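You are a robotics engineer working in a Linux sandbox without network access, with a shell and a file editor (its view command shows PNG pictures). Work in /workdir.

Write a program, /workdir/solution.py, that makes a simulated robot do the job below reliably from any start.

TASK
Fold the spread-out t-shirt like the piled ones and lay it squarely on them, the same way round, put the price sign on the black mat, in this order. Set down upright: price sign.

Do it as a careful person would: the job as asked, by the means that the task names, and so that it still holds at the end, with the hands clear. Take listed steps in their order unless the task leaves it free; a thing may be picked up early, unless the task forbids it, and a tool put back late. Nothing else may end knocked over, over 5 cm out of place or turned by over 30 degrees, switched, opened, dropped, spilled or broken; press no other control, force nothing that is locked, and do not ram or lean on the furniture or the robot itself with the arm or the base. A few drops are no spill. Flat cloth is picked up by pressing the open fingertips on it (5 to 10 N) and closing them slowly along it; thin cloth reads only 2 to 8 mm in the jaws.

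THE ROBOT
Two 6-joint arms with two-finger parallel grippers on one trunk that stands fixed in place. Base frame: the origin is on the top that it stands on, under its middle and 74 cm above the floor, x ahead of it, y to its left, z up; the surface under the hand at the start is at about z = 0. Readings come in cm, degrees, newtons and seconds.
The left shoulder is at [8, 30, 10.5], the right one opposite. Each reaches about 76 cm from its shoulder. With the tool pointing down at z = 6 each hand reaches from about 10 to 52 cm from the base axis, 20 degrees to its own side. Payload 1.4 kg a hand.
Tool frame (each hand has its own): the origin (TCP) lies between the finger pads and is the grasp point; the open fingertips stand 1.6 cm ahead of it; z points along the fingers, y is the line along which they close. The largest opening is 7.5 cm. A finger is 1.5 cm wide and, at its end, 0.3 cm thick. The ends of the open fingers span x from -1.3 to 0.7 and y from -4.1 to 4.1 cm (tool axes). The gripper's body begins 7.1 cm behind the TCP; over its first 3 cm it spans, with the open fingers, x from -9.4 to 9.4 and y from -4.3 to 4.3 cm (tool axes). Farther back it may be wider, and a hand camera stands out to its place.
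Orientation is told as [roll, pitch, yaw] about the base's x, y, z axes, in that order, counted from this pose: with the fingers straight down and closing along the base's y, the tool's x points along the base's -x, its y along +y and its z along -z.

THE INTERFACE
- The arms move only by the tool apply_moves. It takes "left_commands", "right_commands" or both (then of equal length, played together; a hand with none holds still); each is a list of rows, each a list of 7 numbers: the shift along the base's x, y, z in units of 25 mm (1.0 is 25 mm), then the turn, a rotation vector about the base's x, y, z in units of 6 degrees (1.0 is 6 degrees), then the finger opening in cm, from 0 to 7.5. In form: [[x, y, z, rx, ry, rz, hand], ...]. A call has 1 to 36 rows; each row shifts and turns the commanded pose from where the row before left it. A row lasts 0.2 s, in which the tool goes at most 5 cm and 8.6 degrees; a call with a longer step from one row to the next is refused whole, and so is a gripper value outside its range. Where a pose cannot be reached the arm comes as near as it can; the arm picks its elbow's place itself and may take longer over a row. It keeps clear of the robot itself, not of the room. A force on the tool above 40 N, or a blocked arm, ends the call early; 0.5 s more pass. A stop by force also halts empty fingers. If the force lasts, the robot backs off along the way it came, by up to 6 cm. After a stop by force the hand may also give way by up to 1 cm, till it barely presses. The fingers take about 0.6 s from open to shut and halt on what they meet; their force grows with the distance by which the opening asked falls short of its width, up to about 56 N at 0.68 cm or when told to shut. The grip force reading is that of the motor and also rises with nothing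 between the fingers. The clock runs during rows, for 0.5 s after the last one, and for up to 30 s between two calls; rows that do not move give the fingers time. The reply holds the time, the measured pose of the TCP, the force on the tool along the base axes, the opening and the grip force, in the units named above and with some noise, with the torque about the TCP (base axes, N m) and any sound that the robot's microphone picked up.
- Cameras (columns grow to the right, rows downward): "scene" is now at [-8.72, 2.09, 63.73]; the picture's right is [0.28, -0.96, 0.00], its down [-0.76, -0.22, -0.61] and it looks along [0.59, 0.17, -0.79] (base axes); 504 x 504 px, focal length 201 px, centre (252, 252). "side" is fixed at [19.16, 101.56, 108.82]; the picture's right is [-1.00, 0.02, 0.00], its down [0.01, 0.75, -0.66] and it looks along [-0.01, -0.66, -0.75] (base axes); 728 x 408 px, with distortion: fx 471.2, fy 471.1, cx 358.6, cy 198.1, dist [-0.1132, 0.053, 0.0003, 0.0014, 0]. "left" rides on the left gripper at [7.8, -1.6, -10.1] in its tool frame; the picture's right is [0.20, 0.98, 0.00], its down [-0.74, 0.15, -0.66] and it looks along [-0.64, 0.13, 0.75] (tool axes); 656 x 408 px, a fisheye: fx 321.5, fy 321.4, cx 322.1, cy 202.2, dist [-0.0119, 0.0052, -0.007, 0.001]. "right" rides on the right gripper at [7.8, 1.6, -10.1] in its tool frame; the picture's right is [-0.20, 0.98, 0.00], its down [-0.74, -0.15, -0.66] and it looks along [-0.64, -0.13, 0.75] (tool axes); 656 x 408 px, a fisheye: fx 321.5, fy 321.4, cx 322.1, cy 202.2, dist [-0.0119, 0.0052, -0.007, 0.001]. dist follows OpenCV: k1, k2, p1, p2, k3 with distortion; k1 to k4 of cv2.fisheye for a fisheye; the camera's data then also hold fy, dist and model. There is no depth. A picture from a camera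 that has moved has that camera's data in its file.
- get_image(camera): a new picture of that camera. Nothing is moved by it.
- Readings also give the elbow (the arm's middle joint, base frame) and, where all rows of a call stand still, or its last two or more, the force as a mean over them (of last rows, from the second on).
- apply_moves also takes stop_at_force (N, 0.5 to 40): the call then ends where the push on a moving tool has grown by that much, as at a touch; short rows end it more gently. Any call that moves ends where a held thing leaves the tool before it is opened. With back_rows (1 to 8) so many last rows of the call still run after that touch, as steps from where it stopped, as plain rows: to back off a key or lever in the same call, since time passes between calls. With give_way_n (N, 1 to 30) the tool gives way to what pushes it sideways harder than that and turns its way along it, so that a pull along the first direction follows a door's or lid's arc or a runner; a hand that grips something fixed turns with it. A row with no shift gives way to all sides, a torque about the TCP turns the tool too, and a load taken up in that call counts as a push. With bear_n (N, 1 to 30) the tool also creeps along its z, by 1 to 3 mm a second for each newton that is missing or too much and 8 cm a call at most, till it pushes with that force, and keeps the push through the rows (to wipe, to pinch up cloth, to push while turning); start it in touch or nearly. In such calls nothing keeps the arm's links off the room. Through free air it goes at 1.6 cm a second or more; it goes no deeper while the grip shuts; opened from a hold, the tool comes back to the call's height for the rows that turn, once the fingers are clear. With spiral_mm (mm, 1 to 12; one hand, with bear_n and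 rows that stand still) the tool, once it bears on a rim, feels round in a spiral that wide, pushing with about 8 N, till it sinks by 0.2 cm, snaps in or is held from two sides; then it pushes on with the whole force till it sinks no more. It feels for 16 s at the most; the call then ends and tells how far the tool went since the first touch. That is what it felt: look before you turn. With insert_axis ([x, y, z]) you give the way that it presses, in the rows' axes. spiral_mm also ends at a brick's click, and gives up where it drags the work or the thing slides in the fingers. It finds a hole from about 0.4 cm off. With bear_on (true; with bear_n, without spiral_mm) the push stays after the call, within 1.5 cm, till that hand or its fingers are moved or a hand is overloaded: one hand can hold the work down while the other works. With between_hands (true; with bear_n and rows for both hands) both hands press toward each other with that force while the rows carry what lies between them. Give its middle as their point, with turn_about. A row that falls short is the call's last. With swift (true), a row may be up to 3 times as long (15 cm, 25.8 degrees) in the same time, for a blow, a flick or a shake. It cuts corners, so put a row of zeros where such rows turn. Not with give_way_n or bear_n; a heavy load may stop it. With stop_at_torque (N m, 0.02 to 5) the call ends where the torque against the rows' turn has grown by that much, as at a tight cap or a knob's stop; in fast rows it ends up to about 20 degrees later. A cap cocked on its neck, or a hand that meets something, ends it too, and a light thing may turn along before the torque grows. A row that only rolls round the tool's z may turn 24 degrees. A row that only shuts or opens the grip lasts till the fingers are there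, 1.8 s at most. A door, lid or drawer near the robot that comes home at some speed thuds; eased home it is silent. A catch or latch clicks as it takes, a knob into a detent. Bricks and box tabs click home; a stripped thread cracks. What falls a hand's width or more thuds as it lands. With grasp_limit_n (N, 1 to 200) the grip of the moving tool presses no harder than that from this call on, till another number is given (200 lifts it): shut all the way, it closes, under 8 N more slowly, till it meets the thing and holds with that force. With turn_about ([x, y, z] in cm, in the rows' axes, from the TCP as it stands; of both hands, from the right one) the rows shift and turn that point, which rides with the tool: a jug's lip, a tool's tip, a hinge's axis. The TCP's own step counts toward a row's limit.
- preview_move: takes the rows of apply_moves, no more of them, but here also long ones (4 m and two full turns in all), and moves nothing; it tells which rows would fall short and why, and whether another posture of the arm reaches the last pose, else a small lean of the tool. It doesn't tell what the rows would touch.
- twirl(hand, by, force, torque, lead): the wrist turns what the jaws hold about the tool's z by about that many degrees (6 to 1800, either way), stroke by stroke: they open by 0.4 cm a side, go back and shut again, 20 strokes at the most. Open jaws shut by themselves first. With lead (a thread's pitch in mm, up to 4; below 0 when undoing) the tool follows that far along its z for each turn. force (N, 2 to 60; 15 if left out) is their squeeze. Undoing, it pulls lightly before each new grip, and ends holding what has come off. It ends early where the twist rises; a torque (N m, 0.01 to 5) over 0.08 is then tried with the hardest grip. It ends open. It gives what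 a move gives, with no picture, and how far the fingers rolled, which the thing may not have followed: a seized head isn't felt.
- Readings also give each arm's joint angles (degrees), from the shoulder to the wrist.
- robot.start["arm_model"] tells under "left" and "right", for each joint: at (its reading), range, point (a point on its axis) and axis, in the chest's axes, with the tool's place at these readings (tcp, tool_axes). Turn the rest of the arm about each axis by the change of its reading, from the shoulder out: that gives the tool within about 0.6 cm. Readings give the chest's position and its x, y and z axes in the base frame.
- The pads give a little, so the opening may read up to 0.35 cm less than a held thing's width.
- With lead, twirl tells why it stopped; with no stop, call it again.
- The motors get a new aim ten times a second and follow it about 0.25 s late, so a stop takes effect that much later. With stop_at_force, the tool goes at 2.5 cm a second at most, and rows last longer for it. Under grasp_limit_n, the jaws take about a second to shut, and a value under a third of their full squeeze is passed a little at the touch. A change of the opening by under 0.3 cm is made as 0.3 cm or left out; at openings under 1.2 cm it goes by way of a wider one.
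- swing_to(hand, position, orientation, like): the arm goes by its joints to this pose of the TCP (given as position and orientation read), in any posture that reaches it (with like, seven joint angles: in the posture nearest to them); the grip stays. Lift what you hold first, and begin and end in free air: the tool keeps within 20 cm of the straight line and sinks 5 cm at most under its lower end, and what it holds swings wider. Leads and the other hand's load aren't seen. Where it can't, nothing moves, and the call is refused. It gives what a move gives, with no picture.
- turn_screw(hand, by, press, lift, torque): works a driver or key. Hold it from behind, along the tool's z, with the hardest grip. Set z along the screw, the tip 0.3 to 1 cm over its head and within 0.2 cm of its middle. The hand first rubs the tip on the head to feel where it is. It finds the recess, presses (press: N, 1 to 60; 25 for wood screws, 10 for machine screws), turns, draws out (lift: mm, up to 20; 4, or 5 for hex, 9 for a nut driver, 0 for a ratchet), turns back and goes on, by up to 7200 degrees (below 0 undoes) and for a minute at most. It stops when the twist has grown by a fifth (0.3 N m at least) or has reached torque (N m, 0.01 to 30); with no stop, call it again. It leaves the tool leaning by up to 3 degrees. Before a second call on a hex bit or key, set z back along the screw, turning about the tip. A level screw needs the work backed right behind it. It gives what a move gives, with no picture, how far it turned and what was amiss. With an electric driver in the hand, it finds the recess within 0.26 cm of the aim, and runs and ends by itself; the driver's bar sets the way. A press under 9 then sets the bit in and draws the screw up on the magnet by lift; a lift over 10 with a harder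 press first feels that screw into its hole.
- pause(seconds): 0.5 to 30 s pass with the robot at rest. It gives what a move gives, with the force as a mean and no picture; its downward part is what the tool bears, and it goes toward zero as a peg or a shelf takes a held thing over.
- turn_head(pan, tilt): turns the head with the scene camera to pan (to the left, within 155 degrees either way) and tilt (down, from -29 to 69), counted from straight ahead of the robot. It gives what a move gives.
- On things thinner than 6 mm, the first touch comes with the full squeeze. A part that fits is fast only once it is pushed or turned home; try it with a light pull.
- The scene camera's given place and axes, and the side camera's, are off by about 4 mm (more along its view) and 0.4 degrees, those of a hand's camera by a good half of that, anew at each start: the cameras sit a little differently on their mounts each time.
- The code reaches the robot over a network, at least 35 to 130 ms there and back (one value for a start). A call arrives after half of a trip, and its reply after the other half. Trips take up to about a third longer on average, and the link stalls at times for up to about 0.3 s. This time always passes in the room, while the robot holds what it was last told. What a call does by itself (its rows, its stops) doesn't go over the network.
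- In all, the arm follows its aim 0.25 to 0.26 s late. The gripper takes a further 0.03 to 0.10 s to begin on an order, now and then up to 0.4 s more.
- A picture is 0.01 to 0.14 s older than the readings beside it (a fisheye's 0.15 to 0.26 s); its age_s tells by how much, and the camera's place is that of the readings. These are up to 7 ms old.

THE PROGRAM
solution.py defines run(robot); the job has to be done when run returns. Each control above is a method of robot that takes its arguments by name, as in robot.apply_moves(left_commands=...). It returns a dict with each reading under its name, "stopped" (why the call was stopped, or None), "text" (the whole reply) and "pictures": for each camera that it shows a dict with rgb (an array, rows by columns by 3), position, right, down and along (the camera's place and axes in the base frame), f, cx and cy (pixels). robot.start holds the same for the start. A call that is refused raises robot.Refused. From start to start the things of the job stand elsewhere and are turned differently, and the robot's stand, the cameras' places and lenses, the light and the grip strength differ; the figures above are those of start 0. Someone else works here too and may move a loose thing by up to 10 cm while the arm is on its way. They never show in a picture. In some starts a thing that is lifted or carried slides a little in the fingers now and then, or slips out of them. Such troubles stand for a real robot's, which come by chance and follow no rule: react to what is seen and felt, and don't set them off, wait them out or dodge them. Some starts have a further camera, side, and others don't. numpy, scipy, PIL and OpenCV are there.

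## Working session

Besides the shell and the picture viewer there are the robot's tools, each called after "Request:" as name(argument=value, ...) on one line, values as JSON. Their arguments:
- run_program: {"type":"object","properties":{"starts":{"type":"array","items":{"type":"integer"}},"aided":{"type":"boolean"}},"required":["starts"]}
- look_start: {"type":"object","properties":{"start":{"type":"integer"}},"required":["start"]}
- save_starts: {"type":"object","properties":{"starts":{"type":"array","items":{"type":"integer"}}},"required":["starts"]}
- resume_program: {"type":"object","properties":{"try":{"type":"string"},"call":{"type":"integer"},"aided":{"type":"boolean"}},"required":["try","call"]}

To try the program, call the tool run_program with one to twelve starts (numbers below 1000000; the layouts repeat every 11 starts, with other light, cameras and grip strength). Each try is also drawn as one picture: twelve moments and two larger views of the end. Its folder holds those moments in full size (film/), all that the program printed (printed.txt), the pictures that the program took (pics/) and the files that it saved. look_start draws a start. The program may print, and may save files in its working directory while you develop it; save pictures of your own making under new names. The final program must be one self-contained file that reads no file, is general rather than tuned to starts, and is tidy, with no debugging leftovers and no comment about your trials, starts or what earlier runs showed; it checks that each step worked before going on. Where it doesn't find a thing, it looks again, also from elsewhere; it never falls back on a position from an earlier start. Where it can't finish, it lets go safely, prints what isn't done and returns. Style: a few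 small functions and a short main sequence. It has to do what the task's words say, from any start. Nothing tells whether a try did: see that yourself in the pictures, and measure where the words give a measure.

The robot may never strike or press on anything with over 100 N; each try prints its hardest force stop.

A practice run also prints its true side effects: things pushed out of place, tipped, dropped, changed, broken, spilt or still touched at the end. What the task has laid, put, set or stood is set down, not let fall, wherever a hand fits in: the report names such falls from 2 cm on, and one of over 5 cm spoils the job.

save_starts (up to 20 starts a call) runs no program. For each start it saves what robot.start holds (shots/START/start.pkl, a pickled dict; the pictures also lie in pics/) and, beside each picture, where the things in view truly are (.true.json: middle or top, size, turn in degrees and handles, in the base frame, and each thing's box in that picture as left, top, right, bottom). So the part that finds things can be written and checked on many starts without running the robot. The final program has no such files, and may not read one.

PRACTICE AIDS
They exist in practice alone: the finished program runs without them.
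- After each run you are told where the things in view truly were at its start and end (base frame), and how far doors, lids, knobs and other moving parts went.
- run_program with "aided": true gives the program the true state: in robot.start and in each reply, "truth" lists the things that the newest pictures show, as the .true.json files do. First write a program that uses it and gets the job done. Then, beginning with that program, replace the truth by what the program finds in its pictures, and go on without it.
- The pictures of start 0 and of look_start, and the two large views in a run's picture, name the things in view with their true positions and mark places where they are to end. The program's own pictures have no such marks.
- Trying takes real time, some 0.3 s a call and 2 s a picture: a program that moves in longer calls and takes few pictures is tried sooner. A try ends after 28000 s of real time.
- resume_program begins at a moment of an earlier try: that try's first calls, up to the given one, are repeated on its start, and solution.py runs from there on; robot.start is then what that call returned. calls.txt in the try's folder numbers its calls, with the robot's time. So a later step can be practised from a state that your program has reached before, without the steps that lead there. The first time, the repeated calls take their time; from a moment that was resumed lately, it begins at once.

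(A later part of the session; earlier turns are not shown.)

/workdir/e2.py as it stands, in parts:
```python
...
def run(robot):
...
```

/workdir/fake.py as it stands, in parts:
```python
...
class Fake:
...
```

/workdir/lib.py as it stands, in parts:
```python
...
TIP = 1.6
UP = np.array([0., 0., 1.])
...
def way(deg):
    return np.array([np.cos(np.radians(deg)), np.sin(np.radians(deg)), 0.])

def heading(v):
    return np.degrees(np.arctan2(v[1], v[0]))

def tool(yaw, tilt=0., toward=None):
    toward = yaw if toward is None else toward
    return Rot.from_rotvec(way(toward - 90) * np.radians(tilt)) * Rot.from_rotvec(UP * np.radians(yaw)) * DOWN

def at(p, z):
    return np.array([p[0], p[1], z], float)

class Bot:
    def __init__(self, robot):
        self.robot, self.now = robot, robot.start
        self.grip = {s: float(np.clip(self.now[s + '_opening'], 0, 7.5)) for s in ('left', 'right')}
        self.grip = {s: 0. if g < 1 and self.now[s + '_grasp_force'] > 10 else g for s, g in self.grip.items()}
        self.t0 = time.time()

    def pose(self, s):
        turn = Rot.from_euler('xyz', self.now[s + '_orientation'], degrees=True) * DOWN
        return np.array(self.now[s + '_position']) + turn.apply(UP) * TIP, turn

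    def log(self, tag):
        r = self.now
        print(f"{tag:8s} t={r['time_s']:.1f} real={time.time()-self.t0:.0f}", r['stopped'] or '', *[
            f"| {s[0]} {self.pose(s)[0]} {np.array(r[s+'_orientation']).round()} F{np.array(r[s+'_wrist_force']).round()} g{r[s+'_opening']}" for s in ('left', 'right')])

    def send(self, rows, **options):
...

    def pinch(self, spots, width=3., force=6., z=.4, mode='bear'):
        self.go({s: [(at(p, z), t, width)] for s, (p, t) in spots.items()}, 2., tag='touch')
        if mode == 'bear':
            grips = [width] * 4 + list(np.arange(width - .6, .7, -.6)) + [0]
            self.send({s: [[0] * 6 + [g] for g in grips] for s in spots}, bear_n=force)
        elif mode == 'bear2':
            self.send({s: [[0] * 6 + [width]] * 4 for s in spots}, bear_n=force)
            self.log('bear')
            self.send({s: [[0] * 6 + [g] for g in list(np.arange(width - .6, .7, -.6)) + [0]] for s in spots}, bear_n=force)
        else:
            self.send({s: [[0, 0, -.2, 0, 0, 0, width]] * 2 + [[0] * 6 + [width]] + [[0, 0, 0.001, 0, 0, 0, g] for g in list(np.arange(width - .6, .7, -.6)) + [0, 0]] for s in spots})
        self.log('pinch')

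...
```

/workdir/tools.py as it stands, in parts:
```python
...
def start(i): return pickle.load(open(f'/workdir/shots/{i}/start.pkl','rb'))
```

```bash
cd /workdir && python3 - <<'E'
s=open('/workdir/lib.py').read()
a=s.index("    def go("); b=s.index("    def pinch")
s=s[:a]+'''    def reaches(self, s, tip, turn):
        model = self.robot.start['arm_model'][s]
        foot, shoulder, _, elbow, pitch, swivel, roll = np.array(model['point']) + self.robot.start['chest position']
        centre = roll + np.array(model['axis'][6]) * np.dot(swivel - roll, model['axis'][6])
        offset = np.array(model['tool_axes']) @ (centre - model['tcp'] - self.robot.start['chest position'])
        upper, fore, neck = (np.linalg.norm(d) for d in (elbow - shoulder, pitch - elbow, centre - pitch))
        wrist = tip + turn.apply(offset - UP * TIP)
        out = way(heading(wrist - foot))
        slope = np.arctan2(turn.apply(UP)[2], turn.apply(UP) @ out)
        r = (wrist - foot) @ out - np.linalg.norm((shoulder - foot)[:2]) - neck * np.cos(slope)
        z = wrist[2] - shoulder[2] - neck * np.sin(slope)
        span = np.hypot(r, z)
        if span > upper + fore - 1:
            return False
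        fore_slope = np.arctan2(z, r) - np.arccos(min(1, (span ** 2 + fore ** 2 - upper ** 2) / (2 * span * fore)))
        return np.degrees(fore_slope - slope) < 97

    def lean(self, s, tip, turn, toward=None):
        if toward is None:
            toward = heading(tip - self.robot.start['arm_model'][s]['point'][0])
        for tilt in range(80):
            leant = Rot.from_rotvec(way(toward - 90) * np.radians(tilt)) * turn
            if self.reaches(s, tip, leant):
                return leant
        return turn

    def go(self, paths, step=4., tag='go', **options):
        rows = {s: [] for s in paths}
        last = {s: self.pose(s) + (self.grip[s],) for s in paths}
        sent = dict(last)
        for i in range(len(next(iter(paths.values())))):
            goal = {s: tuple(p[i]) + (last[s][2],) * (3 - len(p[i])) for s, p in paths.items()}
            for n in range(1, 200):
                new, ends, worst = {s: [] for s in paths}, dict(sent), 0
                for s in paths:
                    swing = (goal[s][1] * last[s][1].inv()).as_rotvec()
                    for k in np.arange(1, n + 1) / n:
                        tip = last[s][0] + (goal[s][0] - last[s][0]) * k
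                        turn = self.lean(s, tip, Rot.from_rotvec(swing * k) * last[s][1])
                        shift = tip - ends[s][0] - (turn.apply(UP) - ends[s][1].apply(UP)) * TIP
                        twist = np.degrees((turn * ends[s][1].inv()).as_rotvec())
                        new[s].append([*shift / 2.5, *twist / 6, goal[s][2]])
                        ends[s] = tip, turn
                        worst = max(worst, np.linalg.norm(shift) / step, np.linalg.norm(twist) / 8.5)
                        if worst > 1: break
                if worst <= 1:
                    break
            else:
                raise RuntimeError('no path')
            for s in paths:
                rows[s] += new[s]
            last, sent = goal, ends
        stop = self.send(rows, **options)
        self.log(tag)
        return stop

'''+s[b:]
open('/workdir/lib.py','w').write(s)
E
cat lib.py e2.py > solution.py; python3 - <<'E'
import solution as S, fake, kin, numpy as np, time
b=S.Bot(fake.Fake(0))
for s in ('left','right'):
  for tip,yaw in (([45,30,12],0),([55,10,1],20),([30,20,25],70),([20,-5,30],40),([35,0,20],-30),([60,0,10],0)):
    t=b.lean(s,np.array(tip,float),S.tool(yaw)); q,e=kin.ikt(s,tip,t); print(s,tip,round(np.degrees(np.arccos(-t.apply(S.UP)[2]))),q,round(e,2))
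S.FAKE=True
S.Bot.log=lambda s,t:None
for i in range(8): print(i); S.run(fake.Fake(i,False))
E
```

```text
left [45, 30, 12] 6 [ 0.  32.   0.  60.2 81.8 90.   0. ] 0.0
left [55, 10, 1] 14 [18.9 60.3  0.  36.5 69.2 89.2 39. ] 0.0
left [30, 20, 25] 24 [  9.2 -17.3   0.   90.9  82.9  84.6  80.3] 0.0
left [20, -5, 30] 30 [ 59.6   3.3   0.   64.9  82.1  85.7 100.7] 0.0
left [35, 0, 20] 21 [44.2 27.1  0.  49.7 82.2 89.4 14.3] 0.0
left [60, 0, 10] 42 [26.7 51.9  0.  40.9 45.2 88.4 27.3] 0.0
right [45, 30, 12] 63 [53.2 59.7  0.  39.7 17.7 86.7 55.3] 0.0
right [55, 10, 1] 38 [37.7 63.3  0.  37.3 41.4 89.1 18. ] 0.0
right [30, 20, 25] 50 [64.9 33.7  0.  40.7 55.6 90.4 -5.3] 0.0
right [20, -5, 30] 35 [56.6 -7.7  0.  70.  82.7 87.6 17.4] 0.0
right [35, 0, 20] 17 [39.5 23.1  0.  57.2 82.8 88.1 69.7] 0.0
right [60, 0, 10] 42 [26.7 51.9  0.  40.9 45.3 88.4 27.3] 0.0
0
{'own_corners': [[59.9, -0.9, 0.2], [54.9, 32.0, 0.2], [19.4, 35.4, 0.3], [26.9, -14.5, 0.3]], 'neck': [14.4, 9.1, 0.2], 'top_z': 0.8, 'lies_open': 1.0}
{'width': 4.0, 'force': 6, 'mode': 'bear', 'taut': 0.4, 'H': 17, 'roll': 15, 'press': 3, 'near_first': True}
{'own_corners': [[59.9, -0.9, 0.2], [54.9, 32.0, 0.2], [19.4, 35.4, 0.3], [26.9, -14.5, 0.3]], 'neck': [14.4, 9.1, 0.2], 'top_z': 0.8, 'lies_open': 1.0}
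{'own_corners': [[59.9, -0.9, 0.2], [54.9, 32.0, 0.2], [19.4, 35.4, 0.3], [26.9, -14.5, 0.3]], 'neck': [14.4, 9.1, 0.2], 'top_z': 0.8, 'lies_open': 1.0}
{'own_corners': [[59.9, -0.9, 0.2], [54.9, 32.0, 0.2], [19.4, 35.4, 0.3], [26.9, -14.5, 0.3]], 'neck': [14.4, 9.1, 0.2], 'top_z': 0.8, 'lies_open': 1.0}
1
{'own_corners': [[55.4, -8.7, 0.2], [49.3, 24.1, 0.2], [13.7, 26.2, 0.2], [22.9, -23.4, 0.3]], 'neck': [9.7, -0.2, 0.2], 'top_z': 0.8, 'lies_open': 1.0}
{'width': 4.0, 'force': 6, 'mode': 'pos', 'taut': 0.4, 'H': 17, 'roll': 15, 'press': 3, 'near_first': True}
{'own_corners': [[55.4, -8.7, 0.2], [49.3, 24.1, 0.2], [13.7, 26.2, 0.2], [22.9, -23.4, 0.3]], 'neck': [9.7, -0.2, 0.2], 'top_z': 0.8, 'lies_open': 1.0}
{'own_corners': [[55.4, -8.7, 0.2], [49.3, 24.1, 0.2], [13.7, 26.2, 0.2], [22.9, -23.4, 0.3]], 'neck': [9.7, -0.2, 0.2], 'top_z': 0.8, 'lies_open': 1.0}
{'own_corners': [[55.4, -8.7, 0.2], [49.3, 24.1, 0.2], [13.7, 26.2, 0.2], [22.9, -23.4, 0.3]], 'neck': [9.7, -0.2, 0.2], 'top_z': 0.8, 'lies_open': 1.0}
2
{'own_corners': [[55.8, -7.6, 0.2], [54.0, 25.6, 0.2], [19.0, 32.4, 0.3], [21.6, -18.0, 0.3]], 'neck': [11.5, 6.7, 0.2], 'top_z': 0.9, 'lies_open': 1.0}
{'width': 3.0, 'force': 6, 'mode': 'bear2', 'taut': 0.4, 'H': 17, 'roll': 15, 'press': 3, 'near_first': True}
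{'own_corners': [[55.8, -7.6, 0.2], [54.0, 25.6, 0.2], [19.0, 32.4, 0.3], [21.6, -18.0, 0.3]], 'neck': [11.5, 6.7, 0.2], 'top_z': 0.9, 'lies_open': 1.0}
{'own_corners': [[55.8, -7.6, 0.2], [54.0, 25.6, 0.2], [19.0, 32.4, 0.3], [21.6, -18.0, 0.3]], 'neck': [11.5, 6.7, 0.2], 'top_z': 0.9, 'lies_open': 1.0}
{'own_corners': [[55.8, -7.6, 0.2], [54.0, 25.6, 0.2], [19.0, 32.4, 0.3], [21.6, -18.0, 0.3]], 'neck': [11.5, 6.7, 0.2], 'top_z': 0.9, 'lies_open': 1.0}
3
{'own_corners': [[59.7, -3.3, 0.2], [57.3, 29.9, 0.2], [22.2, 36.0, 0.3], [25.8, -14.3, 0.3]], 'neck': [15.2, 10.2, 0.2], 'top_z': 0.9, 'lies_open': 1.0}
{'width': 5.5, 'force': 6, 'mode': 'bear', 'taut': 0.4, 'H': 17, 'roll': 15, 'press': 3, 'near_first': False}
{'own_corners': [[59.7, -3.3, 0.2], [57.3, 29.9, 0.2], [22.2, 36.0, 0.3], [25.8, -14.3, 0.3]], 'neck': [15.2, 10.2, 0.2], 'top_z': 0.9, 'lies_open': 1.0}
{'own_corners': [[59.7, -3.3, 0.2], [57.3, 29.9, 0.2], [22.2, 36.0, 0.3], [25.8, -14.3, 0.3]], 'neck': [15.2, 10.2, 0.2], 'top_z': 0.9, 'lies_open': 1.0}
{'own_corners': [[59.7, -3.3, 0.2], [57.3, 29.9, 0.2], [22.2, 36.0, 0.3], [25.8, -14.3, 0.3]], 'neck': [15.2, 10.2, 0.2], 'top_z': 0.9, 'lies_open': 1.0}
4
{'own_corners': [[58.1, -2.8, 0.2], [54.6, 30.3, 0.2], [19.2, 35.2, 0.3], [24.5, -15.0, 0.3]], 'neck': [13.1, 9.2, 0.2], 'top_z': 0.9, 'lies_open': 1.0}
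{'width': 5.0, 'force': 6, 'mode': 'pos', 'taut': 0, 'H': 17, 'roll': 0, 'press': 3, 'near_first': True}
{'own_corners': [[58.1, -2.8, 0.2], [54.6, 30.3, 0.2], [19.2, 35.2, 0.3], [24.5, -15.0, 0.3]], 'neck': [13.1, 9.2, 0.2], 'top_z': 0.9, 'lies_open': 1.0}
{'own_corners': [[58.1, -2.8, 0.2], [54.6, 30.3, 0.2], [19.2, 35.2, 0.3], [24.5, -15.0, 0.3]], 'neck': [13.1, 9.2, 0.2], 'top_z': 0.9, 'lies_open': 1.0}
{'own_corners': [[58.1, -2.8, 0.2], [54.6, 30.3, 0.2], [19.2, 35.2, 0.3], [24.5, -15.0, 0.3]], 'neck': [13.1, 9.2, 0.2], 'top_z': 0.9, 'lies_open': 1.0}
5
{'own_corners': [[55.5, -3.4, 0.2], [54.4, 29.8, 0.2], [19.5, 37.3, 0.3], [21.1, -13.1, 0.3]], 'neck': [11.5, 11.8, 0.2], 'top_z': 0.8, 'lies_open': 1.0}
{'width': 4.0, 'force': 4, 'mode': 'bear', 'taut': 0.4, 'H': 19, 'roll': 15, 'press': 5, 'near_first': True}
{'own_corners': [[55.5, -3.4, 0.2], [54.4, 29.8, 0.2], [19.5, 37.3, 0.3], [21.1, -13.1, 0.3]], 'neck': [11.5, 11.8, 0.2], 'top_z': 0.8, 'lies_open': 1.0}
{'own_corners': [[55.5, -3.4, 0.2], [54.4, 29.8, 0.2], [19.5, 37.3, 0.3], [21.1, -13.1, 0.3]], 'neck': [11.5, 11.8, 0.2], 'top_z': 0.8, 'lies_open': 1.0}
{'own_corners': [[55.5, -3.4, 0.2], [54.4, 29.8, 0.2], [19.5, 37.3, 0.3], [21.1, -13.1, 0.3]], 'neck': [11.5, 11.8, 0.2], 'top_z': 0.8, 'lies_open': 1.0}
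6
{'own_corners': [[57.8, -11.1, 0.2], [56.9, 22.2, 0.2], [22.1, 29.9, 0.3], [23.4, -20.5, 0.3]], 'neck': [13.9, 4.5, 0.2], 'top_z': 0.9, 'lies_open': 1.0}
{'width': 4.0, 'force': 6, 'mode': 'pos', 'taut': 0.8, 'H': 17, 'roll': 15, 'press': 3, 'near_first': False}
{'own_corners': [[57.8, -11.1, 0.2], [56.9, 22.2, 0.2], [22.1, 29.9, 0.3], [23.4, -20.5, 0.3]], 'neck': [13.9, 4.5, 0.2], 'top_z': 0.9, 'lies_open': 1.0}
{'own_corners': [[57.8, -11.1, 0.2], [56.9, 22.2, 0.2], [22.1, 29.9, 0.3], [23.4, -20.5, 0.3]], 'neck': [13.9, 4.5, 0.2], 'top_z': 0.9, 'lies_open': 1.0}
{'own_corners': [[57.8, -11.1, 0.2], [56.9, 22.2, 0.2], [22.1, 29.9, 0.3], [23.4, -20.5, 0.3]], 'neck': [13.9, 4.5, 0.2], 'top_z': 0.9, 'lies_open': 1.0}
7
{'own_corners': [[53.7, -7.5, 0.2], [53.3, 25.8, 0.2], [18.9, 33.9, 0.2], [19.1, -16.4, 0.3]], 'neck': [10.1, 8.7, 0.2], 'top_z': 1.1, 'lies_open': 1.0}
{'width': 5.0, 'force': 9, 'mode': 'bear2', 'taut': 0.4, 'H': 17, 'roll': 15, 'press': 3, 'near_first': True}
{'own_corners': [[53.7, -7.5, 0.2], [53.3, 25.8, 0.2], [18.9, 33.9, 0.2], [19.1, -16.4, 0.3]], 'neck': [10.1, 8.7, 0.2], 'top_z': 1.1, 'lies_open': 1.0}
{'own_corners': [[53.7, -7.5, 0.2], [53.3, 25.8, 0.2], [18.9, 33.9, 0.2], [19.1, -16.4, 0.3]], 'neck': [10.1, 8.7, 0.2], 'top_z': 1.1, 'lies_open': 1.0}
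{'own_corners': [[53.7, -7.5, 0.2], [53.3, 25.8, 0.2], [18.9, 33.9, 0.2], [19.1, -16.4, 0.3]], 'neck': [10.1, 8.7, 0.2], 'top_z': 1.1, 'lies_open': 1.0}
```

```bash
cd /workdir && python3 - <<'E'
s=open('/workdir/lib.py').read()
a=s.index("    def reaches("); b=s.index("    def go")
s=s[:a]+'''    def lean(self, s, tip, turn, toward=None):
        return self.arms[s].lean(tip, turn, toward)

'''+s[b:]
s=s.replace("class Bot:",'''class Arm:
    def __init__(self, model, chest):
        self.foot, shoulder, _, elbow, pitch, swivel, roll = np.array(model['point']) + chest
        centre = roll + np.array(model['axis'][6]) * np.dot(swivel - roll, model['axis'][6])
        self.offset = np.array(model['tool_axes']) @ (centre - model['tcp'] - chest) - UP * TIP
        self.upper, self.fore, self.neck = (np.linalg.norm(d) for d in (elbow - shoulder, pitch - elbow, centre - pitch))
        self.out, self.height = np.linalg.norm((shoulder - self.foot)[:2]), shoulder[2]

    def lean(self, tip, turn, toward=None):
        toward = heading(tip - self.foot) if toward is None else toward
        turns = Rot.from_rotvec(np.radians(np.arange(80.))[:, None] * way(toward - 90)) * turn
        wrist, along = tip + turns.apply(self.offset) - at(self.foot, self.height), turns.apply(UP)
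        radius = np.hypot(wrist[:, 0], wrist[:, 1])
        slope = np.arctan2(along[:, 2], (along * wrist)[:, :2].sum(1) / radius)
        r, z = radius - self.out - self.neck * np.cos(slope), wrist[:, 2] - self.neck * np.sin(slope)
        span = np.hypot(r, z)
        bend = np.arccos(np.clip((span ** 2 + self.fore ** 2 - self.upper ** 2) / (2 * span * self.fore), -1, 1))
        fits = (span < self.upper + self.fore - 1) & (np.degrees(np.arctan2(z, r) - bend - slope) < 99)
        return turns[int(np.argmax(fits))]

class Bot:''')
s=s.replace("        self.t0 = time.time()","        self.t0 = time.time()\n        self.arms = {s: Arm(m, np.array(robot.start['chest position'])) for s, m in robot.start['arm_model'].items()}")
s=s.replace("for n in range(1, 200):","for n in range(max(1, int(max(np.linalg.norm(goal[s][0] - last[s][0]) for s in paths) / step)), 200):")
open('/workdir/lib.py','w').write(s)
E
cat lib.py e2.py > solution.py; python3 - <<'E'
import solution as S, fake, kin, numpy as np, time
S.FAKE=True
S.Bot.log=lambda s,t:None
S.print=lambda *a:None
for i in range(8): print(i); S.run(fake.Fake(i,False))
b=S.Bot(fake.Fake(0)); b.send=lambda *a,**k:None
t=time.time(); b.go({'left':[(np.array([30,0,20.]),S.tool(70))],'right':[(np.array([30,-20,20.]),S.tool(70))]},2); print(time.time()-t)
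E
```

```text
0
1
2
3
4
5
6
7
0.0058214664459228516
```

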